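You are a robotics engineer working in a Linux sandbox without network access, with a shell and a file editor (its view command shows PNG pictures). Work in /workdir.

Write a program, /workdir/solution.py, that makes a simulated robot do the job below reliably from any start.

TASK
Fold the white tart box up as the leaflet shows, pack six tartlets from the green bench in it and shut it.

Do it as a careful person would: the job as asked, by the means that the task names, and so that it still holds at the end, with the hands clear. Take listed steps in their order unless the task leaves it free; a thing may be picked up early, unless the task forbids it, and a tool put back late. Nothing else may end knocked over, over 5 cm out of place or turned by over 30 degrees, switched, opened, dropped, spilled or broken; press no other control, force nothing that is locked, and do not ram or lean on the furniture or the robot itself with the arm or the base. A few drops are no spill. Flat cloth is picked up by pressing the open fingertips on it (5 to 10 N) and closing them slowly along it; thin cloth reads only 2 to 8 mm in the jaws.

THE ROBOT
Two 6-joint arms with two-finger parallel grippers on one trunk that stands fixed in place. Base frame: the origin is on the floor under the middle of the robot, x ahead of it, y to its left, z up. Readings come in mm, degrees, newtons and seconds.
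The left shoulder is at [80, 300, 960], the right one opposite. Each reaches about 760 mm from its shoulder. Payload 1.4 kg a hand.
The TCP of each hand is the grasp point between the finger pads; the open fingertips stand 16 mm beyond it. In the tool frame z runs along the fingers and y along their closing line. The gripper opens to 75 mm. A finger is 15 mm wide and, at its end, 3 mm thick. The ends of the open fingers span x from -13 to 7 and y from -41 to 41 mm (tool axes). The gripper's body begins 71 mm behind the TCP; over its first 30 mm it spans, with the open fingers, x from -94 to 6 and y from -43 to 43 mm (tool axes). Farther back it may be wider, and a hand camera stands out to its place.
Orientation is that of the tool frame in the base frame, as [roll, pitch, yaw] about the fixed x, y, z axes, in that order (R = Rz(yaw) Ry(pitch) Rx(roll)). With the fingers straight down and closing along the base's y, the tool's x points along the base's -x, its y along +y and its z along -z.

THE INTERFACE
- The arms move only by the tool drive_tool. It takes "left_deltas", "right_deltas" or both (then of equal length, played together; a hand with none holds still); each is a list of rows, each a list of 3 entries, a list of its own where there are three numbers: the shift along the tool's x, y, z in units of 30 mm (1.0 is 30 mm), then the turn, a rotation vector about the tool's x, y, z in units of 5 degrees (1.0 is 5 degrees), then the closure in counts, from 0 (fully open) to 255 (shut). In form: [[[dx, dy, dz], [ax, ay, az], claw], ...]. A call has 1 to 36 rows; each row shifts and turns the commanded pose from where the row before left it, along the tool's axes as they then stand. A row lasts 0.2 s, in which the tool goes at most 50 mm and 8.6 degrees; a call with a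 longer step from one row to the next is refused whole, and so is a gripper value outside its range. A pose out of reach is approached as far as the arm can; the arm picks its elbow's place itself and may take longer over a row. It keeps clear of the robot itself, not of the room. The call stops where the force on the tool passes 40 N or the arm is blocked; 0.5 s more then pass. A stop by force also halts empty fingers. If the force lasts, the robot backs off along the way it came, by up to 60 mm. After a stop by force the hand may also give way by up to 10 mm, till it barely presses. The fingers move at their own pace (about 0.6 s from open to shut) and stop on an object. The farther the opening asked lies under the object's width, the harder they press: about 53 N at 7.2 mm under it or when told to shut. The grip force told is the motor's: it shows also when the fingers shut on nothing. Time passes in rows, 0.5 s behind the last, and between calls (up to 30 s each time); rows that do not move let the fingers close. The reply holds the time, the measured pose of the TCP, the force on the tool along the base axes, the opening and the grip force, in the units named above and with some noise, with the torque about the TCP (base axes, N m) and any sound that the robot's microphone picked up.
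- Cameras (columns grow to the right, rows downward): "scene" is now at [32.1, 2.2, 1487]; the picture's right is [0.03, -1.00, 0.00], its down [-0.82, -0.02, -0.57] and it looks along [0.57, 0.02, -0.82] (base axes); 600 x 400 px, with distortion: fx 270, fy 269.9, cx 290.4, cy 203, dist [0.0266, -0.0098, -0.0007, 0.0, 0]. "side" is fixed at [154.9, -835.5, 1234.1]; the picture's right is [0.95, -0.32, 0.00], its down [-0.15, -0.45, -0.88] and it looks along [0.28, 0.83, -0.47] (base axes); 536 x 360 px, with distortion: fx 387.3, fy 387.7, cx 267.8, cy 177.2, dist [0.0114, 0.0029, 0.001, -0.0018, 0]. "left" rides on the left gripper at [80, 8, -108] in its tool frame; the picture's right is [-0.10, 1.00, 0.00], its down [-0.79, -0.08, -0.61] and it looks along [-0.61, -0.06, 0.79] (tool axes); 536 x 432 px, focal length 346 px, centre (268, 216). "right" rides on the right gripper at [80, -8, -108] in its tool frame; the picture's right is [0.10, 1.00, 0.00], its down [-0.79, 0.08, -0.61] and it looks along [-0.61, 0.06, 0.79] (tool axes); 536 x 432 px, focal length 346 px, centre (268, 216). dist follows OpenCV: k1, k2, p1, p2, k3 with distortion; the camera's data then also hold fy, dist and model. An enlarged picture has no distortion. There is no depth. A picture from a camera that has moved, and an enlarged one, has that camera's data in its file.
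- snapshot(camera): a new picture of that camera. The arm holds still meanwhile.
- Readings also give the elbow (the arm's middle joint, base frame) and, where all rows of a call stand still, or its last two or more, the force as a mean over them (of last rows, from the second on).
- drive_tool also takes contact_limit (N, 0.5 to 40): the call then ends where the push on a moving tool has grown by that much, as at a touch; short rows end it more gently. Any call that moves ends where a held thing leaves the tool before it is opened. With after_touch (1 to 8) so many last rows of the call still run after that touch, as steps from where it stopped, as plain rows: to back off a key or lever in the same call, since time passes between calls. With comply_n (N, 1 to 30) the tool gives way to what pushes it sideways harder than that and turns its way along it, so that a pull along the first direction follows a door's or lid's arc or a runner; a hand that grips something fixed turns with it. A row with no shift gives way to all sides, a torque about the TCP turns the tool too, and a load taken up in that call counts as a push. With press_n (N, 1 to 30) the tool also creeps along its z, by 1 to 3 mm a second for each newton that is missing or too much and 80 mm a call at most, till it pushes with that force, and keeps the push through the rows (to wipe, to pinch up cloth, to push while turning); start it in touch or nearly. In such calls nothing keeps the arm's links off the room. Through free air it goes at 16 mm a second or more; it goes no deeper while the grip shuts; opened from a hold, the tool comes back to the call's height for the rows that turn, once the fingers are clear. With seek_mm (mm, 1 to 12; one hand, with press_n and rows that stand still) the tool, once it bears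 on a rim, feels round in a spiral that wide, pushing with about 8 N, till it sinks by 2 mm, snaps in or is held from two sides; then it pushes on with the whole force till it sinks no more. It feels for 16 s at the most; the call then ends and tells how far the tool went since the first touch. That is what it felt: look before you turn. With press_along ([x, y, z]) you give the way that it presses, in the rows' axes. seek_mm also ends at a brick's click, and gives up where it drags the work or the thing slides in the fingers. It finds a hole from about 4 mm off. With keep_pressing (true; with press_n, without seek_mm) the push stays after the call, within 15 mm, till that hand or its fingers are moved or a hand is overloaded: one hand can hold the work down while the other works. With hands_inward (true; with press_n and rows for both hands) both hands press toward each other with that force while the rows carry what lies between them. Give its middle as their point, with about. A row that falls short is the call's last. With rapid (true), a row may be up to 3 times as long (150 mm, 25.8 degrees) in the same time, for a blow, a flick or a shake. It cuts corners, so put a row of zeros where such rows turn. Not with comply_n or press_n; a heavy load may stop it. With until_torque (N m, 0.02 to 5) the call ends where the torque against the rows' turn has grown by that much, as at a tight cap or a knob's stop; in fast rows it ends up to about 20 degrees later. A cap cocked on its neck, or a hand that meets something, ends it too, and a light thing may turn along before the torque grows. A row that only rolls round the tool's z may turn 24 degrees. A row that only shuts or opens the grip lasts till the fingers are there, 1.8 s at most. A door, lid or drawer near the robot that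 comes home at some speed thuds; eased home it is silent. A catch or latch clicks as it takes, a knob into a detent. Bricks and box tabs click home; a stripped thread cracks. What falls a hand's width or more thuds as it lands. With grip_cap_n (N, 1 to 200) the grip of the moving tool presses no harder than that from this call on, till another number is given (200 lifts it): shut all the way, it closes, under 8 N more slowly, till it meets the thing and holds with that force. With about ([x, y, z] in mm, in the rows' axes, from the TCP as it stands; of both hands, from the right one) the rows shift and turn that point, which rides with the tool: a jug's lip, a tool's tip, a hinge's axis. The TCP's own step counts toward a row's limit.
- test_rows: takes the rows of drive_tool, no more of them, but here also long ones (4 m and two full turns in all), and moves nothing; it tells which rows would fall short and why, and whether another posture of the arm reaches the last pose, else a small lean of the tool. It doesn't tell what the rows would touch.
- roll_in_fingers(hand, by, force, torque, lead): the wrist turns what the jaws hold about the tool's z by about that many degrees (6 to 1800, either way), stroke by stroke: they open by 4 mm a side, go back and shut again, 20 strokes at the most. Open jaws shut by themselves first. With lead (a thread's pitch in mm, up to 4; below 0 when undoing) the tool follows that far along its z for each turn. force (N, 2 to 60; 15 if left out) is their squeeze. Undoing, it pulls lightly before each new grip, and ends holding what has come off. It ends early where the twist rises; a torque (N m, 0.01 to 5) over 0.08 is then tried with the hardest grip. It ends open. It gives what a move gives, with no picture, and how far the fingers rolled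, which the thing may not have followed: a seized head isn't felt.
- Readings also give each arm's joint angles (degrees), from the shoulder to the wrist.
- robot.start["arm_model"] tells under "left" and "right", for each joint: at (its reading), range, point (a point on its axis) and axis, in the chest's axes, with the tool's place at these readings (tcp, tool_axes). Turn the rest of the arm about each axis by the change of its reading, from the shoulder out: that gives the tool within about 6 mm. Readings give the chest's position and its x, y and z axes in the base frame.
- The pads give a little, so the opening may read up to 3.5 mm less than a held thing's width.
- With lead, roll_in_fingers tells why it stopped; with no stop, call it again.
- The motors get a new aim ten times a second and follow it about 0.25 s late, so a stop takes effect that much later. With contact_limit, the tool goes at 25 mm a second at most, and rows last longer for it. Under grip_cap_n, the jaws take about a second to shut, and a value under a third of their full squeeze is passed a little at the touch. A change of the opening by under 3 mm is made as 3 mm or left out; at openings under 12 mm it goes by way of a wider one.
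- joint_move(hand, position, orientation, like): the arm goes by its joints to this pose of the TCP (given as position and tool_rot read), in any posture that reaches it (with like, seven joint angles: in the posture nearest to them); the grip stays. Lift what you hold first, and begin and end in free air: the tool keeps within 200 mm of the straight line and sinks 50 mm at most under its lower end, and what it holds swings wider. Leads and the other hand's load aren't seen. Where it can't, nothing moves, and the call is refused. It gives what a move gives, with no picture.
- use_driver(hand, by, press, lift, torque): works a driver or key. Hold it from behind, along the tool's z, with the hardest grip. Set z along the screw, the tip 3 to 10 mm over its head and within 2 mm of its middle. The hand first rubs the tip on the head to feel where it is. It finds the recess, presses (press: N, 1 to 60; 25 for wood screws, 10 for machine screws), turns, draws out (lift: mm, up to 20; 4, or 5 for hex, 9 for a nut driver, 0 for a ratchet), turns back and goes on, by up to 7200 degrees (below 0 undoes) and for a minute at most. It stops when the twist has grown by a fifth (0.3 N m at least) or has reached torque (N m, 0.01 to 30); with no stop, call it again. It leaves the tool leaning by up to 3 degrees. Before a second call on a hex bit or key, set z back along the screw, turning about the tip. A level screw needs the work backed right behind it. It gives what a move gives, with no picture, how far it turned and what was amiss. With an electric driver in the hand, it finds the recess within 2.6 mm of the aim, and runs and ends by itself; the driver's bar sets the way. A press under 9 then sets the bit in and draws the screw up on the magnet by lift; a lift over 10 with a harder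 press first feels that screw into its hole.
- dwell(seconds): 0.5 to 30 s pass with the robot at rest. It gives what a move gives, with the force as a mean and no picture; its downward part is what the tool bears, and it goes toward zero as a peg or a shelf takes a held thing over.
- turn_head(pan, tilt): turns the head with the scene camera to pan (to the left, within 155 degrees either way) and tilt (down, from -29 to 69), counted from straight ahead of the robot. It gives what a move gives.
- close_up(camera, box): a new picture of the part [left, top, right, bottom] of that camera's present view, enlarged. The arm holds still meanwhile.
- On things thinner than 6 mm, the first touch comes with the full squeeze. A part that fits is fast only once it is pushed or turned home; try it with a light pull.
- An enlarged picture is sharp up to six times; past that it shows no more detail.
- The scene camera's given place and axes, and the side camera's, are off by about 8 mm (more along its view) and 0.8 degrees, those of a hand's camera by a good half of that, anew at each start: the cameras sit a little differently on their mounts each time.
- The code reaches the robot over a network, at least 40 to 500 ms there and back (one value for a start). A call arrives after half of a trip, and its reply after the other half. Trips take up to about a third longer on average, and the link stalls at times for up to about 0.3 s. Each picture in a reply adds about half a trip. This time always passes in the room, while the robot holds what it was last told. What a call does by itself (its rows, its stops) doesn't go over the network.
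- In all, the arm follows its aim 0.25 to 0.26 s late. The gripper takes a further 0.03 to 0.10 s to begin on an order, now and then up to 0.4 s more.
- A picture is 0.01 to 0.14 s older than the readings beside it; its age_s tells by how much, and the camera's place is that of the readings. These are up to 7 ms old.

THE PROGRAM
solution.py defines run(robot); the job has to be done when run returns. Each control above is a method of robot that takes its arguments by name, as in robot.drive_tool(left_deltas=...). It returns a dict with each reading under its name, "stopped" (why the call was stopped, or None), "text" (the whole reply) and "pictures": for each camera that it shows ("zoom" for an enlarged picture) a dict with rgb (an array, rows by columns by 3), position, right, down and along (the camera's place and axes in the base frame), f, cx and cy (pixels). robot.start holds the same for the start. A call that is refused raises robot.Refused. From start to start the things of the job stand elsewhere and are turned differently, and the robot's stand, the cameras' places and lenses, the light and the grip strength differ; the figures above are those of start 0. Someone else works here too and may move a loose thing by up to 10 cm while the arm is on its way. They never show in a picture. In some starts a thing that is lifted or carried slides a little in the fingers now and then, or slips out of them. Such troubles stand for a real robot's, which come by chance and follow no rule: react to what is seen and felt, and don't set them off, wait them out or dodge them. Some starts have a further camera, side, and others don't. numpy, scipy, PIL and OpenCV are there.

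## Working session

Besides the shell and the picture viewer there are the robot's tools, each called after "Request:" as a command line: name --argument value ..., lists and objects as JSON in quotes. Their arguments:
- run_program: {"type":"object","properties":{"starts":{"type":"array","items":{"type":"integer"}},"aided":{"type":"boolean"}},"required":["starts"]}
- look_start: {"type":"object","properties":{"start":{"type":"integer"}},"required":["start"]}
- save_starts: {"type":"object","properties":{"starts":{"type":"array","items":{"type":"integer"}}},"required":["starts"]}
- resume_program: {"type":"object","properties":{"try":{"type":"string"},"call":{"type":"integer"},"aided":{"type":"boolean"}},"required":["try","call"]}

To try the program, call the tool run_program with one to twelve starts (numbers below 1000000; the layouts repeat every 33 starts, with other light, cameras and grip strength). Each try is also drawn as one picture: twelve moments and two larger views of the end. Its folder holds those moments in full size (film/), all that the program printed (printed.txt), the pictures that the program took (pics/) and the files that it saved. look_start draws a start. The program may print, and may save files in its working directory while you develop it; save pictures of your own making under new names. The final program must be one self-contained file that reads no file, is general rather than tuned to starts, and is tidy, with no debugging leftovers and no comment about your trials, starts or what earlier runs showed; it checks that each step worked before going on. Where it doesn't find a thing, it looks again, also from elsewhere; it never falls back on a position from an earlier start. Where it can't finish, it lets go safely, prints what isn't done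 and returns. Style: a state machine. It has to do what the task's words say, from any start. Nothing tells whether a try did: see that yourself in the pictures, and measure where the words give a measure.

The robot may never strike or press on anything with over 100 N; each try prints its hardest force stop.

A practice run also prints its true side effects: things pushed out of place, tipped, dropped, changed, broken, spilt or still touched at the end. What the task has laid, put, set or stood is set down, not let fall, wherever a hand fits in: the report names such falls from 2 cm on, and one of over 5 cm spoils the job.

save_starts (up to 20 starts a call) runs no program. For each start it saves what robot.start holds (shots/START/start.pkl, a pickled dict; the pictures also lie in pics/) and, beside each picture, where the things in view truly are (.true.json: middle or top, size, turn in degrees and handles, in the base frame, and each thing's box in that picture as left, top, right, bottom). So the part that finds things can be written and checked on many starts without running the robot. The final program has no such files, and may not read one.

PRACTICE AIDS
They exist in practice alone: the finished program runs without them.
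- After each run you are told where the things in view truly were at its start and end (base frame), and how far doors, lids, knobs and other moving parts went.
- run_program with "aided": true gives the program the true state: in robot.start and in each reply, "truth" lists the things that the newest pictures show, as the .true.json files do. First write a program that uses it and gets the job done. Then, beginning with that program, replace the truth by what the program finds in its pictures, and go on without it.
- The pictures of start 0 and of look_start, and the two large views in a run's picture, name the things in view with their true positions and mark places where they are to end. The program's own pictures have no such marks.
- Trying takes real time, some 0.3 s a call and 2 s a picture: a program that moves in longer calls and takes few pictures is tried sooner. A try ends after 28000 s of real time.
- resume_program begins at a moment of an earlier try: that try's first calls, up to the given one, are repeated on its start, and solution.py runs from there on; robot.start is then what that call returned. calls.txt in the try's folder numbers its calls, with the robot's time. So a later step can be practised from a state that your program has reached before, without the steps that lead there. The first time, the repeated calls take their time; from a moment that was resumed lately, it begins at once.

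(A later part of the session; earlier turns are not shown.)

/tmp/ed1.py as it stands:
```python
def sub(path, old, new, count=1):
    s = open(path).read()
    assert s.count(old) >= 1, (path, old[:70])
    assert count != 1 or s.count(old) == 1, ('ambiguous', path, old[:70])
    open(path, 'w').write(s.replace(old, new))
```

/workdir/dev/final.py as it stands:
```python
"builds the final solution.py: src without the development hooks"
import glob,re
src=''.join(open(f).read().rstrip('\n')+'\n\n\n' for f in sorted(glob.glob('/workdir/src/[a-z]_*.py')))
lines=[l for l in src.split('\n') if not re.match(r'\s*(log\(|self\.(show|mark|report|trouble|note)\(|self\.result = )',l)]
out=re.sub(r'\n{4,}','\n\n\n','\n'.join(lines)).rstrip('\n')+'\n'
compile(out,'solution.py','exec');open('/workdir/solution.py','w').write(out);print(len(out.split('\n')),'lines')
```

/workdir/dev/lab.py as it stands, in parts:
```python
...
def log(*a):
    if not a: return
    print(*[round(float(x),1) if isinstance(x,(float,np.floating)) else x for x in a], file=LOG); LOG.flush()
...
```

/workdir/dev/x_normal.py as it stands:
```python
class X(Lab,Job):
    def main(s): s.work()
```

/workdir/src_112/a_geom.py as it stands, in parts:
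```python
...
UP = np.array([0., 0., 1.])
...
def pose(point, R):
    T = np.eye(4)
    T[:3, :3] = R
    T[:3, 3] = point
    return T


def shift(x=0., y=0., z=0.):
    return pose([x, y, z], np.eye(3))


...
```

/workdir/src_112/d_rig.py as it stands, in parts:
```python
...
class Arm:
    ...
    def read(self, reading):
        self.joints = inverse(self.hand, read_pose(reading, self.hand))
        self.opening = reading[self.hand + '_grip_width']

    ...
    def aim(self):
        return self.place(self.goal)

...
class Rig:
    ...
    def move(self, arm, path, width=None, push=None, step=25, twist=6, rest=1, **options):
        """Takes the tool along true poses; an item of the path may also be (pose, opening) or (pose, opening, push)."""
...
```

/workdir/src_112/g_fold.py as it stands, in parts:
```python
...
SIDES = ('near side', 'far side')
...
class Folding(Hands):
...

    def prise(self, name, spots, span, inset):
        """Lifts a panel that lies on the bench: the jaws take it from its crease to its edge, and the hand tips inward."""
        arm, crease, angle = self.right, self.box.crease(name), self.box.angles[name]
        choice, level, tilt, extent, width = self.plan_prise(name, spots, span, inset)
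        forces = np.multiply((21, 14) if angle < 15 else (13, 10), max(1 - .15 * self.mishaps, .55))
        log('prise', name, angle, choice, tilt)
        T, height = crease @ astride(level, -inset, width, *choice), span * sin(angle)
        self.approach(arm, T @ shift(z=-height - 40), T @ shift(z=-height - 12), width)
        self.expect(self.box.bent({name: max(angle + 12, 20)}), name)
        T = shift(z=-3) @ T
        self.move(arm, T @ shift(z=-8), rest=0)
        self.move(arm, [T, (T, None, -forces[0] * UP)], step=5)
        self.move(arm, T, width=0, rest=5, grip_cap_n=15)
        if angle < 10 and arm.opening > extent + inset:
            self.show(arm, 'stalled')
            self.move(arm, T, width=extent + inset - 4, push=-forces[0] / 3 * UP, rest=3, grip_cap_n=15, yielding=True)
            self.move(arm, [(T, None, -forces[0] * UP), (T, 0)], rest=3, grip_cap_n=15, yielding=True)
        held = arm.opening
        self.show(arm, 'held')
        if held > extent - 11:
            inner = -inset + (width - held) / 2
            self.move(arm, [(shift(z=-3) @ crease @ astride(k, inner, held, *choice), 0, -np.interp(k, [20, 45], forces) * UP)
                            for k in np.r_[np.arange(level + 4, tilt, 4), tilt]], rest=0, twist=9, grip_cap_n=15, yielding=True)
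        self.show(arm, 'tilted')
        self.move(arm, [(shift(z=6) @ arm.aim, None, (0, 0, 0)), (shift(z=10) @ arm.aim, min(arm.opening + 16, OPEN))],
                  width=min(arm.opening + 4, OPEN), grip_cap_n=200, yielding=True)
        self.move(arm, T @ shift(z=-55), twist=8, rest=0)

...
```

Request:
resume_program --try "111_start29" --call 215 --aided true

```text
start 29: the program ran to its end; ended at 402 s after 75 calls; force stops 4, the hardest at 46 N; side effects: none; picture: runs/113_start29/film.png
truly, at the start (base frame, mm): white tart box middle [377.0, -289.0, 751.0], turned 173.0 degrees; tartlet middle [561.0, 114.0, 760.0], turned 119.0 degrees; white tart box inside top [377.0, -291.0, 753.0], turned 173.0 degrees; tartlet middle [500.0, 4.0, 760.0], turned 82.0 degrees; tartlet middle [296.0, 135.0, 760.0], turned -37.0 degrees; tartlet middle [384.0, 129.0, 760.0], turned 27.0 degrees; tartlet middle [490.0, -76.0, 760.0], turned -25.0 degrees; tartlet middle [299.0, -3.0, 760.0], turned -55.0 degrees; white tart box front wall middle [390.0, -186.0, 751.0], turned to -0.0 degrees (shut 90.0, open 0.0); white tart box wall top middle [394.0, -158.0, 751.0], turned to -0.0 degrees (shut 90.0, open 0.0); white tart box right front ear middle [263.0, -169.0, 751.0], turned to -0.0 degrees (shut 90.0, open 0.0); white tart box inner wall middle [397.0, -131.0, 751.0], turned to -0.0 degrees (shut 90.0, open 0.0); white tart box right side middle [250.0, -273.0, 751.0], turned to 0.0 degrees (shut 90.0, open 0.0); white tart box left front ear middle [518.0, -201.0, 751.0], turned to -0.0 degrees (shut 90.0, open 0.0); white tart box left side middle [505.0, -305.0, 751.0], turned to 0.0 degrees (shut 90.0, open 0.0); white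 tart box back wall middle [364.0, -392.0, 751.0], turned to -0.0 degrees (shut 90.0, open 0.0)
truly, at the end (base frame, mm): white tart box middle [377.0, -289.0, 752.0], turned 173.0 degrees; tartlet middle [441.0, 192.0, 760.0], turned 101.0 degrees; white tart box inside top [377.0, -291.0, 753.0], turned 173.0 degrees; tartlet middle [460.0, 102.0, 760.0], turned -31.0 degrees; tartlet middle [462.0, 280.0, 760.0], turned 13.0 degrees; tartlet middle [384.0, 129.0, 760.0], turned 27.0 degrees; tartlet middle [296.0, 135.0, 760.0], turned -37.0 degrees; tartlet middle [561.0, 114.0, 760.0], turned 119.0 degrees; white tart box right side middle [250.0, -273.0, 752.0], turned to 0.0 degrees (shut 90.0, open 0.0); white tart box right back ear middle [237.0, -375.0, 752.0], turned to 0.0 degrees (shut 90.0, open 0.0); white tart box back wall middle [364.0, -392.0, 752.0], turned to 0.0 degrees (shut 90.0, open 0.0); white tart box right front ear middle [263.0, -169.0, 752.0], turned to -0.0 degrees (shut 90.0, open 0.0); white tart box right lid wing middle [234.0, -478.0, 752.0], turned to 0.0 degrees (shut 90.0, open 0.0); white tart box front wall middle [390.0, -186.0, 752.0], turned to -0.0 degrees (shut 90.0, open 0.0); white tart box lid middle [352.0, -490.0, 752.0], turned to -0.0 degrees (shut 90.0, open 0.0); white tart box wall top middle [394.0, -158.0, 752.0], turned to -0.0 degrees (shut 90.0, open 0.0)
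truly, parts that move: white tart box front wall turns from 90 (shut) to 0 (open) degrees: -0 at the start, -0 to -0 on the way, -0 at the end; white tart box wall top turns from 90 (shut) to 0 (open) degrees: -0 at the start, -0 to -0 on the way, -0 at the end; white tart box right front ear turns from 90 (shut) to 0 (open) degrees: -0 at the start, -0 to -0 on the way, -0 at the end; white tart box inner wall turns from 90 (shut) to 0 (open) degrees: -0 at the start, -0 to -0 on the way, 0 at the end; white tart box right side turns from 90 (shut) to 0 (open) degrees: 0 at the start, 0 to 0 on the way, 0 at the end; white tart box left front ear turns from 90 (shut) to 0 (open) degrees: -0 at the start, -0 to -0 on the way, -0 at the end; white tart box left side turns from 90 (shut) to 0 (open) degrees: 0 at the start, 0 to 0 on the way, 0 at the end; white tart box back wall turns from 90 (shut) to 0 (open) degrees: -0 at the start, -0 to -0 on the way, 0 at the end
```

```bash
cd /workdir; sed 's/  */ /g; s/\[ /[/g' runs/113_start29/log.txt | cut -c1-190
```

```text
CHOICE (-40, 15, -1)
near z 0.2 F [-1.3 -1.7 -3.8] M [-1.2 -1.2 0.6] q [-8. 12. 156. 12. 74. 85.] tips [295. -240. 765.] [231. -232. 761.]
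z5 z 4.9 F [-2.7 -6.5 14.4] M [-1.3 4.6 3.1] q [-7. 12. 156. 11. 74. 86.] tips [295. -238. 763.] [231. -230. 759.]
z2 z 7.7 F [-5.1 -8. 25.1] M [-4.3 7.2 4.7] q [-7. 13. 156. 11. 74. 86.] tips [295. -238. 762.] [231. -230. 759.]
z0 z 8.7 F [-5.8 -10.1 28.8] M [-5.3 7.7 5. ] q [-8. 13. 155. 11. 73. 86.] tips [295. -238. 761.] [231. -230. 758.]
z-3 z 10.6 F [-6.3 -11.5 33.6] M [-5.4 8.6 5.6] q [-8. 14. 155. 11. 73. 86.] tips [294. -238. 760.] [229. -230. 757.]
f3 z 10.2 F [-3.8 -13. 33.8] M [-5.1 9.8 5.6] q [-8. 14. 155. 11. 73. 86.] tips [293. -239. 759.] [229. -231. 757.]
f6 z 10.0 F [-5.4 -11.2 36.7] M [-4.7 9.4 5.4] q [-8. 14. 155. 12. 73. 86.] tips [293. -240. 759.] [229. -231. 757.]
 !! stopped in row 3 (right hand): the force on the tool passed its limit at 46 N (the readings are from after the stop); the commanded pose is now the me
SB stopped in row 3 (right hand): the force on the tool passed its limit at 46 N (the readings are from
stop z 0.0 F [-1.6 -1. 8. ] M [-2.5 2. 2. ] q [-8. 13. 155. 12. 73. 86.] tips [295. -239. 762.] [231. -231. 759.]
 > stop r tips [97. -37. 12.] [162. -38. 9.] err [0. 0. 0.] F [1. 1. 8.] w 64.5 g 0 box[377. -289.] y173 t0 
CHOICE (-40, 0, -1)
near z -0.7 F [4.4 0.6 -2.9] M [-0.4 -1.2 0.6] q [6. 7. 154. 18. 89. 100.] tips [294. -237. 764.] [230. -229. 760.]
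z5 z 3.0 F [-0.2 0. 11.5] M [-0.4 3.3 1.3] q [6. 8. 154. 17. 89. 100.] tips [294. -237. 761.] [229. -229. 757.]
z2 z 5.8 F [-1.6 -1.3 18.7] M [-1.2 5.8 0.8] q [6. 8. 154. 17. 89. 100.] tips [293. -238. 760.] [230. -229. 757.]
z0 z 7.7 F [-3. -3.6 23.9] M [-1.5 7.5 1.9] q [6. 9. 154. 17. 89. 100.] tips [293. -237. 760.] [229. -229. 757.]
z-3 z 8.9 F [-3. -3.5 28.4] M [-1.9 7.9 1.9] q [6. 9. 154. 17. 89. 100.] tips [292. -237. 758.] [228. -229. 755.]
f3 z 8.6 F [-2.2 -2.9 29.9] M [-2.2 8.7 2. ] q [6. 9. 154. 17. 89. 100.] tips [291. -238. 758.] [227. -229. 755.]
f6 z 8.7 F [-0.6 -3.5 29.7] M [-2.2 8.3 1.6] q [6. 9. 154. 18. 89. 100.] tips [291. -238. 758.] [227. -230. 755.]
f9 z 8.6 F [-1.7 -3.2 32.4] M [-2.1 8.5 2.2] q [6. 9. 154. 17. 89. 100.] tips [291. -238. 758.] [227. -230. 755.]
f14 z 7.6 F [-1.8 -3.9 37.2] M [-1.6 8.7 1.9] q [6. 9. 154. 18. 89. 100.] tips [288. -238. 757.] [224. -230. 754.]
 !! right hand would fall short: row 3 (row 3: the arm would meet the robot's body; short by 4.0 mm and 1.0 degrees; no clear posture reaches the last pose from her
 share right 0.9
 !! stopped in row 4 (right hand): the force on the tool passed its limit at 44 N (the readings are from after the stop); the commanded pose is now the me
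SB stopped in row 4 (right hand): the force on the tool passed its limit at 44 N (the readings are from
stop z 0.0 F [0.1 -1.4 7.6] M [-1.2 1.5 0.6] q [6. 9. 154. 17. 89. 100.] tips [293. -237. 760.] [229. -229. 757.]
 > stop r tips [100. -39. 10.] [164. -39. 7.] err [0. 0. 0.] F [-0. 1. 8.] w 64.5 g 0 box[377. -289.] y173 t0 
CHOICE (0, 15, -1)
near z 0.2 F [-1. 2.6 -4. ] M [-1.8 -0.4 -0.5] q [-20. 13. 154. 16. 73. 73.] tips [289. -280. 764.] [225. -272. 761.]
z5 z 4.8 F [-3. -5.9 16. ] M [-1.7 5.3 2.5] q [-19. 14. 154. 15. 73. 74.] tips [291. -278. 763.] [227. -270. 759.]
z2 z 7.6 F [-4.7 -6.9 24.1] M [-4.5 7. 4.1] q [-19. 14. 154. 15. 73. 73.] tips [291. -278. 762.] [227. -270. 759.]
z0 z 9.1 F [-5. -8.5 28.4] M [-5.2 8.2 4.6] q [-20. 14. 153. 15. 73. 73.] tips [291. -278. 762.] [227. -270. 758.]
z-3 z 11.2 F [-2.7 -10.8 29.8] M [-4.6 9.4 5. ] q [-20. 15. 153. 15. 73. 73.] tips [290. -278. 761.] [226. -270. 757.]
f3 z 10.5 F [-2.6 -10.8 31.2] M [-4.9 10. 4.6] q [-20. 15. 154. 15. 73. 73.] tips [288. -277. 760.] [224. -269. 757.]
f6 z 9.6 F [-3.8 -9.2 34.3] M [-4.8 10.1 4.9] q [-20. 15. 154. 15. 73. 74.] tips [287. -278. 759.] [222. -270. 756.]
f9 z 9.4 F [-3.8 -10.8 37.1] M [-4.1 9.6 5.7] q [-20. 15. 154. 15. 73. 74.] tips [286. -278. 758.] [222. -270. 756.]
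 !! stopped in row 3 (right hand): the force on the tool passed its limit at 45 N (the readings are from after the stop); the commanded pose is now the me
SB stopped in row 3 (right hand): the force on the tool passed its limit at 45 N (the readings are from
stop z 0.0 F [-0.3 -1.1 7.6] M [-2.6 3. 1.5] q [-20. 14. 154. 15. 73. 74.] tips [291. -279. 762.] [227. -271. 758.]
 > stop r tips [97. 2. 12.] [161. 2. 8.] err [0. 0. 0.] F [0. 1. 8.] w 64.5 g 0 box[377. -289.] y173 t0 
CHOICE (40, 15, -1)
near z -0.4 F [-1.2 -1.1 2.2] M [-1.3 -0.5 0. ] q [-31. 15. 150. 20. 74. 62.] tips [283. -318. 764.] [219. -310. 760.]
z5 z 4.1 F [-4.4 -5.5 16.2] M [-1.1 4.7 3.1] q [-30. 16. 150. 20. 74. 62.] tips [284. -317. 762.] [219. -310. 758.]
z2 z 6.8 F [-4.5 -5.5 21.2] M [-4. 6. 3.4] q [-31. 16. 150. 20. 74. 62.] tips [284. -318. 761.] [219. -310. 758.]
z0 z 8.7 F [-4.9 -6. 24.7] M [-4.8 7.1 4. ] q [-31. 17. 150. 20. 73. 62.] tips [284. -318. 761.] [219. -310. 758.]
z-3 z 11.0 F [-5.3 -7.6 29.8] M [-5.6 5.6 3.9] q [-31. 17. 150. 20. 73. 62.] tips [283. -317. 760.] [219. -309. 758.]
f3 z 10.5 F [-5.2 -7.9 29.7] M [-5.4 6. 3.8] q [-31. 17. 150. 20. 74. 62.] tips [282. -317. 760.] [218. -309. 757.]
f6 z 9.8 F [-3.5 -8.8 30.9] M [-4.7 5.5 3.6] q [-31. 17. 150. 20. 74. 62.] tips [282. -317. 759.] [217. -310. 757.]
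f9 z 9.0 F [-4. -8.2 33.1] M [-3.9 6.3 4. ] q [-31. 17. 150. 20. 74. 62.] tips [279. -317. 758.] [215. -309. 756.]
f14 z 8.7 F [-3. -8.7 36. ] M [-3.6 6.6 3.8] q [-31. 17. 150. 20. 74. 62.] tips [278. -316. 757.] [214. -309. 756.]
 !! stopped in row 3 (right hand): the force on the tool passed its limit at 45 N (the readings are from after the stop); the commanded pose is now the me
SB stopped in row 3 (right hand): the force on the tool passed its limit at 45 N (the readings are from
stop z 0.0 F [-0.8 -1. 8.3] M [-3. -0.5 0.5] q [-31. 17. 150. 21. 74. 62.] tips [283. -318. 761.] [219. -310. 758.]
 > stop r tips [100. 42. 11.] [164. 42. 8.] err [0. 0. 0.] F [1. 1. 8.] w 64.8 g 0 box[377. -289.] y173 t0 
```

```bash
cd /workdir; sed -n '/    def calibrate/,$p' src/e_sight.py; sed -n '/    def adjust/,/^    def [a-z_]*(self.*/p' src/e_sight.py | head -70; sed -n '/    def adjust/,/    def report/p' dev/lab.py; for s in 29 26 28 20 21; do sed 's/  */ /g; s/\[ /[/g' runs/111_start$s/log.txt | sed -n '1,/^@[0-9]* finding/p' | grep -v "^ conf\| look" | tail -5 | cut -c1-220; echo; done
```

```text
    def calibrate(self):
        """Lets each hand look at the blank from many sides, to learn where the hand truly is."""
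        for arm in self.right, self.left:
            good = 0
            for T in self.viewpoints(arm, 11):
                try:
                    self.reach(arm, T, 0)
                except Setback:
                    continue
                self.take(self.robot.dwell(seconds=.6))
                view, q = self.hand_view(arm)
                view.open *= in_hand_view(np.stack(np.meshgrid(*map(np.arange, view.size)), -1))
                box, doubt, agreement = self.flat_fit(view, self.box, 20 if good > 2 else 56, (-2, 0, 2) if good > 2 else range(-6, 7, 2))
                if agreement > .3:
                    good += 1
                    self.sightings.append((arm.hand, q, view.camera, box.place, doubt))
                    if good < 5:
                        self.adjust()
            self.park(arm)
            if good < 6:
                raise Setback(f'the {arm.hand} camera did not see the box often enough')
        self.adjust()
        box, _, agreement = self.flat_fit(self.enlarge(self.box.points(), 35), self.box, 24, (0,))
        if agreement < .3 or apart(self.box.place, box.place)[0] > 4:
            raise Setback('the box was moved while the hands looked at it')
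        self.chart_bench()

    def expect(self, box, *unsure):
        """Notes what the box should be like after the coming move, and which of its angles are then to be measured."""
        self.before, self.box, self.unsure = self.before or self.box, box, tuple(dict.fromkeys(self.unsure + unsure))

    def match(self, view, guess, reach, turns, spans, lifted=False):
        """Fits the box to a view, starting this far round a guess; spans tells between which angles its creases are sought."""
        spread = np.r_[15, 15, (10, 5, 5) if lifted else (.7, .15, .15), 4, [12 if name in spans else 2 for name in NAMES[1:]]]
        _, box = max((view.shifted(guess.moved(guess.place @ spin(UP, yaw)), reach) for yaw in turns), key=lambda found: found[0])
        for ranges in (8, 6, 4), (5, 4, 3, 2, 2):
            for name, (least, most) in spans.items():
                angles = np.arange(max(least, -12), most, 2.5)
                trials = [box.bent({name: angle}) for angle in angles]
                if name == 'lid' and 'back wall' in spans:
                    slope = sum(max(trials, key=lambda trial: view.agreement(trial)[0]).angles[part] for part in LID[:2])
                    trials += [box.bent({'lid': angle, 'back wall': slope - angle}) for angle in angles if abs(slope - angle - 48) < 50]
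                box = max(trials, key=lambda trial: view.agreement(trial)[0] - abs(trial.angles[name] - guess.angles[name]) / 60)
            settled = guess.bent({name: box.angles[name] for name in spans})
            box, _ = view.fit(box, settled.moved(guess.place if lifted else levelled(box.place)), spread, ranges)
        return (*view.agreement(box), box if lifted else box.moved(levelled(box.place)))

    def look(self, lifted=False):
        """Finds the box and its angles anew: first as it should be, then otherwise folded, then farther off."""
        def search(guesses, reach, turns, spans):
            view = self.enlarge(np.vstack([box.points() for box in guesses]), max(reach, 28) + 10)
            agreed, shown, box = max((self.match(view, guess, reach, turns, spans, lifted) for guess in guesses), key=lambda found: found[0])
            self.report(view, box, agreed, shown, lifted)
            return agreed / (shown + 10), box

        def between(names, below, above):
            return {name: (min(box.angles[name] for box in states) - below, max(box.angles[name] for box in states) + above) for name in names}

        states = [box for box in (self.box, self.before) if box]
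        usual, wide = between(self.unsure, 15, 22), between(LID if self.clicks > 1 else FRONT, 45, 45)
        found = [search(states, 28, (-4, 0, 4), usual)]
        if found[0][0] < .28:
            agreement, box = search(states, 4, (0,), {**usual, **wide})
            found.append((agreement - .02, box))
        for reach, turns in (132, range(-40, 41, 4)), (280, range(-70, 71, 5)):
            if max(agreement for agreement, _ in found) < .24:
                place = search(states, reach, turns, usual)[1].place
                found.append(search([state.moved(place) for state in states], 28, (-4, 0, 4), {**usual, **wide}))
        agreement, box = max(found, key=lambda item: item[0])
        if agreement < .19:
            raise Setback('the box cannot be made out')
        self.box, self.before, self.unsure = box, None, ()

    def confirm(self):
        """Makes sure, with a hand about to touch it, that the box still is where it was seen."""
        view = self.enlarge(self.box.points(), 38)
        near, far = (self.match(view, self.box, reach, (0,), {}) for reach in (4, 28))
        agreed, shown, box = far if far[0] > 1.15 * near[0] else near
        self.report(view, box, agreed, shown, 'confirm')
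        distance, angle = apart(self.box.place, box.place)
        if shown > 40 and (agreed < .15 * shown or distance > 7 or angle > 4):
            raise Setback('the box is not where it was')
    def adjust(self):
        """Finds the blank's place and the errors of the cameras and the arms that best explain all that they have seen."""
        start, spread = self.box.place, np.r_[100, 100, 30, SCENE_SPREAD, ARM_SPREAD, ARM_SPREAD]

        def unpack(x):
            return nudged(start, np.r_[x[:2], 0, 0, 0, x[2]]), small_move(x[3:9]), {'left': x[9:27], 'right': x[27:]}

        def misses(x):
            place, scene, arms = unpack(x)
            rows = []
            for (name, read, assumed, seen, _), scale in zip(self.sightings, scales):
                camera = read @ scene if name == 'scene' else (
                    mounting(name, arms[name][6:12]) @ forward(name, read + arms[name][:6]) @ self.eyes[name] @ small_move(arms[name][12:]))
                miss = scale @ offset(seen, assumed @ invert(camera) @ place)
                rows.append(miss / (1 + miss @ miss / 40) ** .4)
            for hand, tips in self.tips_seen.items():
                if tips is not None:
                    rows.append((apply(invert(self.eyes[hand] @ small_move(arms[hand][12:])), [0, 0, TIP]) - tips) / (.6, .6, 1.3))
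            return np.concatenate(rows + [x / spread])

        play = np.diag([.8, .8, .8, .15, .15, .15]) ** 2
        scales = [np.linalg.inv(np.linalg.cholesky(doubt + play / (25 if name == 'scene' else 1))) for name, *_, doubt in self.sightings]
        result = least_squares(misses, np.zeros(len(spread)), x_scale=spread, ftol=1e-4)
        place, self.eye_errors['scene'], arms = unpack(result.x)
        self.box = Box(place)
        for arm in self.left, self.right:
            errors = arms[arm.hand]
            arm.offsets, arm.mount, self.eye_errors[arm.hand] = errors[:6], mounting(arm.hand, errors[6:12]), small_move(errors[12:])
        self.result = result

    def chart_bench(self):
    def adjust(s):
        super().adjust()
        if s.robot.B is not None: s.G=s.box.place@invert(s.robot.B)
    def report(s,view,box,agreed,shown,lifted):
blank [384. -288.] 171.0 [-5.3 5. 9.5 0.9 -0.8 1.5] 45.0
@112 finding the box and the tartlets t=165/234

blank [452. -144.] -171.0 [6.4 -1. -7.8 0.3 0.2 -1.1] 45.5
@109 finding the box and the tartlets t=156/244

blank [408. -280.] 171.0 [-12. 10.5 22.6 0.1 -0.5 0.1] 45.4
@105 finding the box and the tartlets t=133/188

blank [436. -284.] 180.0 [0.7 -1.7 -4.6 0.4 0.7 1.7] 44.5
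@109 finding the box and the tartlets t=186/252

blank [348. -164.] -165.0 [2.1 -2.3 -3.8 -0.3 0.5 0.3] 43.3
@110 finding the box and the tartlets t=144/224
```

```bash
cd /workdir; python3 - <<'E'
exec(open('/tmp/ed1.py').read())
sub('src/g_fold.py','''        T = shift(z=-3) @ T
        self.move(arm, T @ shift(z=-8), rest=0)
        self.move(arm, [T, (T, None, -forces[0] * UP)], step=5)
''','''        self.move(arm, shift(z=5) @ T, rest=0)
        if name in SIDES and angle < 3:
            self.feel_bench(arm, T)
        T = shift(z=-3) @ T
        self.move(arm, [T, (T, None, -forces[0] * UP)], step=5)
''')
sub('src/g_fold.py','''    def prise(self, name, spots, span, inset):
''','''    def feel_bench(self, arm, T):
        """Lowers the fingertips to T on the bench. If they come to rest well above it, the arm stands lower than reckoned, which is put right."""
        for z in 3, 0:
            self.move(arm, shift(z=z) @ T, step=5)
            high = arm.pose[2, 3] - arm.aim[2, 3]
            log('  feel', z, high)
            if high > 4.5:
                arm.mount = shift(z=1.5 - high) @ arm.mount

    def prise(self, name, spots, span, inset):
''')
E
cp dev/x_normal.py dev/x.py; sh dev/mk.sh 111_start29 215
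```

```text
111_start29 215
```

Request:
resume_program --try "111_start29" --call 215 --aided true

```text
start 29: the program ran to its end; ended at 1737 s after 814 calls; force stops 0; side effects: none; picture: runs/114_start29/film.png
truly, at the start (base frame, mm): white tart box middle [377.0, -289.0, 751.0], turned 173.0 degrees; tartlet middle [561.0, 114.0, 760.0], turned 119.0 degrees; white tart box inside top [377.0, -291.0, 753.0], turned 173.0 degrees; tartlet middle [500.0, 4.0, 760.0], turned 82.0 degrees; tartlet middle [296.0, 135.0, 760.0], turned -37.0 degrees; tartlet middle [384.0, 129.0, 760.0], turned 27.0 degrees; tartlet middle [490.0, -76.0, 760.0], turned -25.0 degrees; tartlet middle [299.0, -3.0, 760.0], turned -55.0 degrees; white tart box front wall middle [390.0, -186.0, 751.0], turned to -0.0 degrees (shut 90.0, open 0.0); white tart box wall top middle [394.0, -158.0, 751.0], turned to -0.0 degrees (shut 90.0, open 0.0); white tart box right front ear middle [263.0, -169.0, 751.0], turned to -0.0 degrees (shut 90.0, open 0.0); white tart box inner wall middle [397.0, -131.0, 751.0], turned to -0.0 degrees (shut 90.0, open 0.0); white tart box right side middle [250.0, -273.0, 751.0], turned to 0.0 degrees (shut 90.0, open 0.0); white tart box left front ear middle [518.0, -201.0, 751.0], turned to -0.0 degrees (shut 90.0, open 0.0); white tart box left side middle [505.0, -305.0, 751.0], turned to 0.0 degrees (shut 90.0, open 0.0); white tart box back wall middle [364.0, -392.0, 751.0], turned to -0.0 degrees (shut 90.0, open 0.0)
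truly, at the end (base frame, mm): white tart box middle [397.0, -139.0, 751.0], turned 176.0 degrees; tartlet middle [342.0, -166.0, 763.0], turned 19.0 degrees; white tart box inside top [397.0, -141.0, 753.0], turned 176.0 degrees; tartlet middle [343.0, -110.0, 763.0], turned 0.0 degrees; tartlet middle [399.0, -171.0, 763.0], turned -179.0 degrees; tartlet middle [455.0, -184.0, 763.0], turned -49.0 degrees; tartlet middle [462.0, -116.0, 763.0], turned -113.0 degrees; tartlet middle [404.0, -115.0, 763.0], turned 149.0 degrees; blue cooling block middle [225.0, 695.0, 785.0], turned 0.0 degrees; white tart box right back ear middle [315.0, -209.0, 776.0], turned to 89.4 degrees (shut 90.0, open 0.0); white tart box back wall middle [391.0, -219.0, 776.0], turned to 87.5 degrees (shut 90.0, open 0.0); forked post middle [270.0, -830.0, 793.0], turned -90.0 degrees; white tart box left back ear middle [468.0, -220.0, 776.0], turned to 89.4 degrees (shut 90.0, open 0.0); apple ring middle [373.0, -805.0, 760.0], turned -90.0 degrees; white tart box right lid wing middle [297.0, -136.0, 781.0], turned to 89.4 degrees (shut 90.0, open 0.0); white tart box right side middle [293.0, -132.0, 776.0], turned to 89.3 degrees (shut 90.0, open 0.0)
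truly, parts that move: white tart box front wall turns from 90 (shut) to 0 (open) degrees: -0 at the start, -1.1 to 91.1 on the way, 89.5 at the end; white tart box wall top turns from 90 (shut) to 0 (open) degrees: -0 at the start, -0.1 to 84 on the way, 79.3 at the end; white tart box right front ear turns from 90 (shut) to 0 (open) degrees: -0 at the start, -2.8 to 150.4 on the way, 89.6 at the end; white tart box inner wall turns from 90 (shut) to 0 (open) degrees: -0 at the start, -0 to 126.2 on the way, 99.7 at the end; white tart box right side turns from 90 (shut) to 0 (open) degrees: 0 at the start, 0 to 136.5 on the way, 89.3 at the end; white tart box left front ear turns from 90 (shut) to 0 (open) degrees: -0 at the start, -27.8 to 150.5 on the way, 89.6 at the end; white tart box left side turns from 90 (shut) to 0 (open) degrees: 0 at the start, 0 to 148 on the way, 89.8 at the end; white tart box back wall turns from 90 (shut) to 0 (open) degrees: -0 at the start, -1.5 to 90.6 on the way, 87.5 at the end
The box is folded, packed and shut.
```

```bash
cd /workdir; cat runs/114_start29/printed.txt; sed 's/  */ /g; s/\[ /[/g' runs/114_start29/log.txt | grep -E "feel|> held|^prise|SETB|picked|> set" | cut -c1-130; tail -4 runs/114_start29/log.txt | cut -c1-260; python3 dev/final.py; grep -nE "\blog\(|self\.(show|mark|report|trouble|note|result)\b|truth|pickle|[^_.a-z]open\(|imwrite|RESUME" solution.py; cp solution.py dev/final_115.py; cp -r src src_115
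```

```text
The box is folded, packed and shut.
prise near side -0.1 (-40, 15, -1) 55
 feel 3 6.3
 feel 0 4.6
 > held r tips [104. -34. 2.] [158. -34. -0.] err [4. 4. 3.] F [2. 5. 25.] w 54.2 g 11 box[374. -288.] y173 t0 ns=-0
prise far side 0.6 (0, 0, 1) 55
 feel 3 2.9
 feel 0 3.1
 > held r tips [-148. 2. -1.] [-104. 2. 2.] err [-0. 1. 3.] F [3. -1. 27.] w 43.8 g 14 box[362. -210.] y181 t0 fs=-0
prise far side 2.7 (0, 0, 1) 55
 feel 3 4.0
 feel 0 3.8
 > held r tips [-147. 3. -1.] [-102. 3. 1.] err [-1. 2. 2.] F [-0. -0. 26.] w 45.0 g 10 box[368. -211.] y181 t0 fs=1
prise inner wall 0.2 (0, 15, 1) 45
 > held r tips [1. -185. -1.] [1. -133. 1.] err [0. -4. 3.] F [3. 2. 29.] w 52.2 g 9 box[371. -218.] y183 t0 iw=-0
prise inner wall 11.0 (0, 15, 1) 45
 > held r tips [8. -184. -0.] [7. -133. 2.] err [6. -2. 4.] F [1. 1. 29.] w 51.2 g 9 box[370. -218.] y183 t0 iw=12
 > picked tart-tcp [-9. -1.7 -13.6] in box [107. -279. 10.] tilt 0.0 err [0.4 -5.7 5.5] w 44.5 g 2.2
 > set tart-tcp [-4.2 -1.8 -9.6] in box [-61. 40. 19.] tilt 1.0 err [-0.2 -3. 0.6] w 44.5 g 2.0
 > picked tart-tcp [-10.6 -10.6 -16.1] in box [20. -262. 10.] tilt 0.0 err [3. -0.3 5.8] w 43.8 g 1.7
 > set tart-tcp [-5.8 5.3 -13.2] in box [-64. -28. 17.] tilt 1.0 err [0.2 -0.8 0.2] w 43.8 g 1.7
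 > picked tart-tcp [5.5 0.7 -10.4] in box [-48. -246. 10.] tilt 0.0 err [1.3 -0.9 0.6] w 43.0 g 2.1
 > set tart-tcp [5.1 1. -11.1] in box [56. -25. 13.] tilt 0.0 err [0.6 0.3 -0.8] w 43.0 g 2.6
 > picked tart-tcp [6.6 1.1 -11.8] in box [-23. -335. 10.] tilt 0.0 err [1.3 -0.4 1.1] w 46.2 g 1.2
 > set tart-tcp [-1.4 3.9 -12.5] in box [53. 31. 14.] tilt 1.0 err [0. 0.7 1.2] w 46.2 g 0.8
 > picked tart-tcp [5.6 0.3 -10.2] in box [-149. -267. 10.] tilt 0.0 err [1.6 -0.1 -0.8] w 45.0 g 1.5
 > set tart-tcp [4.3 -0.7 -9.4] in box [-5. -24. 16.] tilt 1.0 err [0.7 -1.6 2. ] w 45.0 g 1.7
 > picked tart-tcp [6.5 -1.7 -11.5] in box [-38. -424. 10.] tilt 0.0 err [1.2 -0.6 1.2] w 44.5 g 2.1
 > set tart-tcp [-2. 4.8 -10.8] in box [161. -104. 10.] tilt 1.0 err [-0.2 0.1 -0.4] w 44.5 g 2.2
 > picked tart-tcp [-5.6 -9.7 -9.6] in box [156. -102. 10.] tilt 0.0 err [1.1 0.5 1.3] w 46.2 g 1.1
 > set tart-tcp [3.4 -0.2 -8.5] in box [-5. 31. 19.] tilt 1.0 err [1.2 1.5 2.1] w 46.2 g 1.1
   > near l tips [  3. -94.  56.] [  2. -50.  58.] err [ 1. -2. -1.] F [-8.  8.  1.] w 44.2 g 0 box[ 397. -139.] y176 t0 
   > pressed l tips [  3. -95.  50.] [  2. -51.  52.] err [ 1. -3. -1.] F [-1.  1.  5.] w 44.2 g 0 box[ 397. -139.] y176 t0 
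 look1028 0.37 [ 407. -141.] 176 e [-1. -2.  0.] bw=88(88) l=94(93) f=69(87)
@1029 shutting the box t=1733/1761
2283 lines
368:        self.colour = np.log(colour)
```

Request:
run_program --starts '[53,62,133,137,141,145,149,154,158,162,172,180]' --aided false

```text
start 53: the program ran to its end; ended at 1680 s after 1043 calls; force stops 0; side effects: none; picture: runs/115_start53/film.png
truly, at the start (base frame, mm): white tart box middle [458.0, -296.0, 751.0], turned -178.0 degrees; tartlet middle [408.0, -56.0, 760.0], turned -93.0 degrees; white tart box inside top [458.0, -298.0, 753.0], turned -178.0 degrees; tartlet middle [490.0, 55.0, 760.0], turned 30.0 degrees; tartlet middle [698.0, 8.0, 760.0], turned 101.0 degrees; tartlet middle [614.0, -30.0, 760.0], turned 68.0 degrees; tartlet middle [402.0, 28.0, 760.0], turned -18.0 degrees; tartlet middle [480.0, -27.0, 760.0], turned -6.0 degrees; white tart box right front ear middle [327.0, -195.0, 751.0], turned to -0.0 degrees (shut 90.0, open 0.0); white tart box right side middle [330.0, -300.0, 751.0], turned to 0.0 degrees (shut 90.0, open 0.0); white tart box front wall middle [455.0, -192.0, 751.0], turned to -0.0 degrees (shut 90.0, open 0.0); white tart box wall top middle [455.0, -165.0, 751.0], turned to -0.0 degrees (shut 90.0, open 0.0); white tart box inner wall middle [454.0, -137.0, 751.0], turned to -0.0 degrees (shut 90.0, open 0.0); white tart box right back ear middle [333.0, -403.0, 751.0], turned to 0.0 degrees (shut 90.0, open 0.0); white tart box back wall middle [461.0, -400.0, 751.0], turned to -0.0 degrees (shut 90.0, open 0.0); white tart box left front ear middle [584.0, -188.0, 751.0], turned to -0.0 degrees (shut 90.0, open 0.0)
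truly, at the end (base frame, mm): white tart box middle [411.0, -137.0, 751.0], turned 175.0 degrees; tartlet middle [468.0, -174.0, 763.0], turned -20.0 degrees; white tart box inside top [411.0, -139.0, 753.0], turned 175.0 degrees; tartlet middle [354.0, -162.0, 763.0], turned 37.0 degrees; tartlet middle [417.0, -107.0, 763.0], turned -47.0 degrees; tartlet middle [360.0, -108.0, 763.0], turned -45.0 degrees; tartlet middle [470.0, -119.0, 763.0], turned 165.0 degrees; tartlet middle [698.0, 8.0, 760.0], turned 101.0 degrees; white tart box lid flap middle [391.0, -370.0, 888.0], turned to 66.5 degrees (shut 90.0, open 0.0); white tart box right lid wing middle [298.0, -298.0, 842.0], turned to 91.9 degrees (shut 90.0, open 0.0); blue cooling block middle [325.0, 645.0, 785.0], turned 0.0 degrees; white tart box lid middle [396.0, -315.0, 825.0], turned to -0.7 degrees (shut 90.0, open 0.0); white tart box left lid wing middle [495.0, -314.0, 842.0], turned to 91.8 degrees (shut 90.0, open 0.0); white tart box right back ear middle [328.0, -206.0, 776.0], turned to 89.4 degrees (shut 90.0, open 0.0); white tart box back wall middle [403.0, -235.0, 766.0], turned to 36.8 degrees (shut 90.0, open 0.0); green top plate middle [325.0, 795.0, 760.0], turned 0.0 degrees
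truly, parts that move: white tart box right front ear turns from 90 (shut) to 0 (open) degrees: -0 at the start, -9.9 to 149 on the way, 89.6 at the end; white tart box right side turns from 90 (shut) to 0 (open) degrees: 0 at the start, 0 to 140.8 on the way, 90 at the end; white tart box front wall turns from 90 (shut) to 0 (open) degrees: -0 at the start, -3.1 to 90.6 on the way, 89.6 at the end; white tart box wall top turns from 90 (shut) to 0 (open) degrees: -0 at the start, -0.8 to 82.9 on the way, 76.3 at the end; white tart box inner wall turns from 90 (shut) to 0 (open) degrees: -0 at the start, -0 to 127 on the way, 102.7 at the end; white tart box right back ear turns from 90 (shut) to 0 (open) degrees: 0 at the start, -10.1 to 154.2 on the way, 89.4 at the end; white tart box back wall turns from 90 (shut) to 0 (open) degrees: -0 at the start, -1 to 87 on the way, 36.8 at the end; white tart box left front ear turns from 90 (shut) to 0 (open) degrees: -0 at the start, -30.9 to 139.2 on the way, 89.6 at the end
Setback in packing the six tartlets: there is no tartlet between the jaws
Setback in packing the six tartlets: no hand can bring another tartlet to the box
Setback in packing the six tartlets: no hand can bring another tartlet to the box
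Setback in packing the six tartlets: no hand can bring another tartlet to the box
Setback in packing the six tartlets: no hand can bring another tartlet to the box
Setback in packing the six tartlets: no hand can bring another tartlet to the box
Setback in packing the six tartlets: no hand can bring another tartlet to the box
Setback in packing the six tartlets: no hand can bring another tartlet to the box
Setback in packing the six tartlets: no hand can bring another tartlet to the box
Setback in packing the six tartlets: no hand can bring another tartlet to the box
Setback in packing the six tartlets: no hand can bring another tartlet to the box
Setback in packing the six tartlets: no hand can bring another tartlet to the box
Setback in packing the six tartlets: no hand can bring another tartlet to the box
Setback in packing the six tartlets: no hand can bring another tartlet to the box
Setback in packing the six tartlets: no hand can bring another tartlet to the box
Setback in packing the six tartlets: no hand can bring another tartlet to the box
Setback in packing the six tartlets: no hand can bring another tartlet to the box
Setback in packing the six tartlets: no hand can bring another tartlet to the box
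Setback in packing the six tartlets: no hand can bring another tartlet to the box
Setback in packing the six tartlets: no hand can bring another tartlet to the box
Setback in packing the six tartlets: no hand can bring another tartlet to the box
Setback in packing the six tartlets: no hand can bring another tartlet to the box
Setback in packing the six tartlets: no hand can bring another tartlet to the box
Setback in packing the six tartlets: no hand can bring another tartlet to the box
Setback in packing the six tartlets: no hand can bring another tartlet to the box
Not done: packing the six tartlets; shutting the box

start 62: the program ran to its end; ended at 1768 s after 1060 calls; force stops 1, the hardest at 47 N; side effects: none; picture: runs/115_start62/film.png
truly, at the start (base frame, mm): white tart box middle [377.0, -289.0, 751.0], turned 173.0 degrees; tartlet middle [561.0, 114.0, 760.0], turned 119.0 degrees; white tart box inside top [377.0, -291.0, 753.0], turned 173.0 degrees; tartlet middle [500.0, 4.0, 760.0], turned 82.0 degrees; tartlet middle [296.0, 135.0, 760.0], turned -37.0 degrees; tartlet middle [384.0, 129.0, 760.0], turned 27.0 degrees; tartlet middle [490.0, -76.0, 760.0], turned -25.0 degrees; tartlet middle [299.0, -3.0, 760.0], turned -55.0 degrees; white tart box front wall middle [390.0, -186.0, 751.0], turned to -0.0 degrees (shut 90.0, open 0.0); white tart box right front ear middle [263.0, -169.0, 751.0], turned to -0.0 degrees (shut 90.0, open 0.0); white tart box wall top middle [394.0, -158.0, 751.0], turned to -0.0 degrees (shut 90.0, open 0.0); white tart box right side middle [250.0, -273.0, 751.0], turned to 0.0 degrees (shut 90.0, open 0.0); white tart box inner wall middle [397.0, -131.0, 751.0], turned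 to -0.0 degrees (shut 90.0, open 0.0); white tart box back wall middle [364.0, -392.0, 751.0], turned to -0.0 degrees (shut 90.0, open 0.0); white tart box left front ear middle [518.0, -201.0, 751.0], turned to -0.0 degrees (shut 90.0, open 0.0); white tart box right back ear middle [237.0, -375.0, 751.0], turned to 0.0 degrees (shut 90.0, open 0.0)
truly, at the end (base frame, mm): white tart box middle [396.0, -142.0, 751.0], turned 175.0 degrees; tartlet middle [339.0, -165.0, 763.0], turned 17.0 degrees; white tart box inside top [396.0, -143.0, 753.0], turned 175.0 degrees; tartlet middle [395.0, -174.0, 763.0], turned -179.0 degrees; tartlet middle [454.0, -123.0, 763.0], turned 18.0 degrees; tartlet middle [451.0, -179.0, 763.0], turned -52.0 degrees; tartlet middle [342.0, -109.0, 763.0], turned 60.0 degrees; tartlet middle [404.0, -111.0, 763.0], turned 148.0 degrees; blue cooling block middle [225.0, 695.0, 785.0], turned 0.0 degrees; white tart box right back ear middle [313.0, -210.0, 776.0], turned to 89.4 degrees (shut 90.0, open 0.0); white tart box back wall middle [389.0, -221.0, 776.0], turned to 87.6 degrees (shut 90.0, open 0.0); forked post middle [270.0, -830.0, 793.0], turned -90.0 degrees; apple ring middle [373.0, -805.0, 760.0], turned -90.0 degrees; white tart box left back ear middle [465.0, -224.0, 776.0], turned to 89.5 degrees (shut 90.0, open 0.0); white tart box right lid wing middle [297.0, -137.0, 779.0], turned to 92.0 degrees (shut 90.0, open 0.0); white tart box right side middle [293.0, -132.0, 776.0], turned to 89.8 degrees (shut 90.0, open 0.0)
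truly, parts that move: white tart box front wall turns from 90 (shut) to 0 (open) degrees: -0 at the start, -0.1 to 90.7 on the way, 89.5 at the end; white tart box right front ear turns from 90 (shut) to 0 (open) degrees: -0 at the start, -4.6 to 149.5 on the way, 89.6 at the end; white tart box wall top turns from 90 (shut) to 0 (open) degrees: -0 at the start, -0.3 to 87 on the way, 82.3 at the end; white tart box right side turns from 90 (shut) to 0 (open) degrees: 0 at the start, 0 to 137.7 on the way, 89.8 at the end; white tart box inner wall turns from 90 (shut) to 0 (open) degrees: -0 at the start, -0 to 126.7 on the way, 96.8 at the end; white tart box back wall turns from 90 (shut) to 0 (open) degrees: -0 at the start, -1.1 to 90.6 on the way, 87.6 at the end; white tart box left front ear turns from 90 (shut) to 0 (open) degrees: -0 at the start, -29.7 to 149.4 on the way, 89.6 at the end; white tart box right back ear turns from 90 (shut) to 0 (open) degrees: 0 at the start, -4.7 to 154.9 on the way, 89.4 at the end
Setback in folding the near side: stopped in row 1 (right hand): the force on the tool passed its limit at 47 N (the readings are from after the stop); the commanded pose is now the measured one
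The box is folded, packed and shut.

start 133: the program ran to its end; ended at 1620 s after 1031 calls; force stops 0; side effects: none; picture: runs/115_start133/film.png
truly, at the start (base frame, mm): white tart box middle [448.0, -202.0, 751.0], turned 150.0 degrees; tartlet middle [623.0, 151.0, 760.0], turned 139.0 degrees; white tart box inside top [447.0, -204.0, 753.0], turned 150.0 degrees; tartlet middle [371.0, 73.0, 760.0], turned -89.0 degrees; tartlet middle [561.0, 40.0, 760.0], turned 91.0 degrees; tartlet middle [385.0, 154.0, 760.0], turned -71.0 degrees; tartlet middle [484.0, 44.0, 760.0], turned -24.0 degrees; tartlet middle [474.0, 154.0, 760.0], turned 26.0 degrees; white tart box right side middle [336.0, -138.0, 751.0], turned to 0.0 degrees (shut 90.0, open 0.0); white tart box right front ear middle [388.0, -47.0, 751.0], turned to -0.0 degrees (shut 90.0, open 0.0); white tart box right back ear middle [285.0, -228.0, 751.0], turned to 0.0 degrees (shut 90.0, open 0.0); white tart box front wall middle [499.0, -112.0, 751.0], turned to -0.0 degrees (shut 90.0, open 0.0); white tart box back wall middle [396.0, -292.0, 751.0], turned to -0.0 degrees (shut 90.0, open 0.0); white tart box wall top middle [513.0, -88.0, 751.0], turned to -0.0 degrees (shut 90.0, open 0.0); white tart box right lid wing middle [243.0, -322.0, 751.0], turned to 0.0 degrees (shut 90.0, open 0.0); white tart box inner wall middle [526.0, -64.0, 751.0], turned to -0.0 degrees (shut 90.0, open 0.0)
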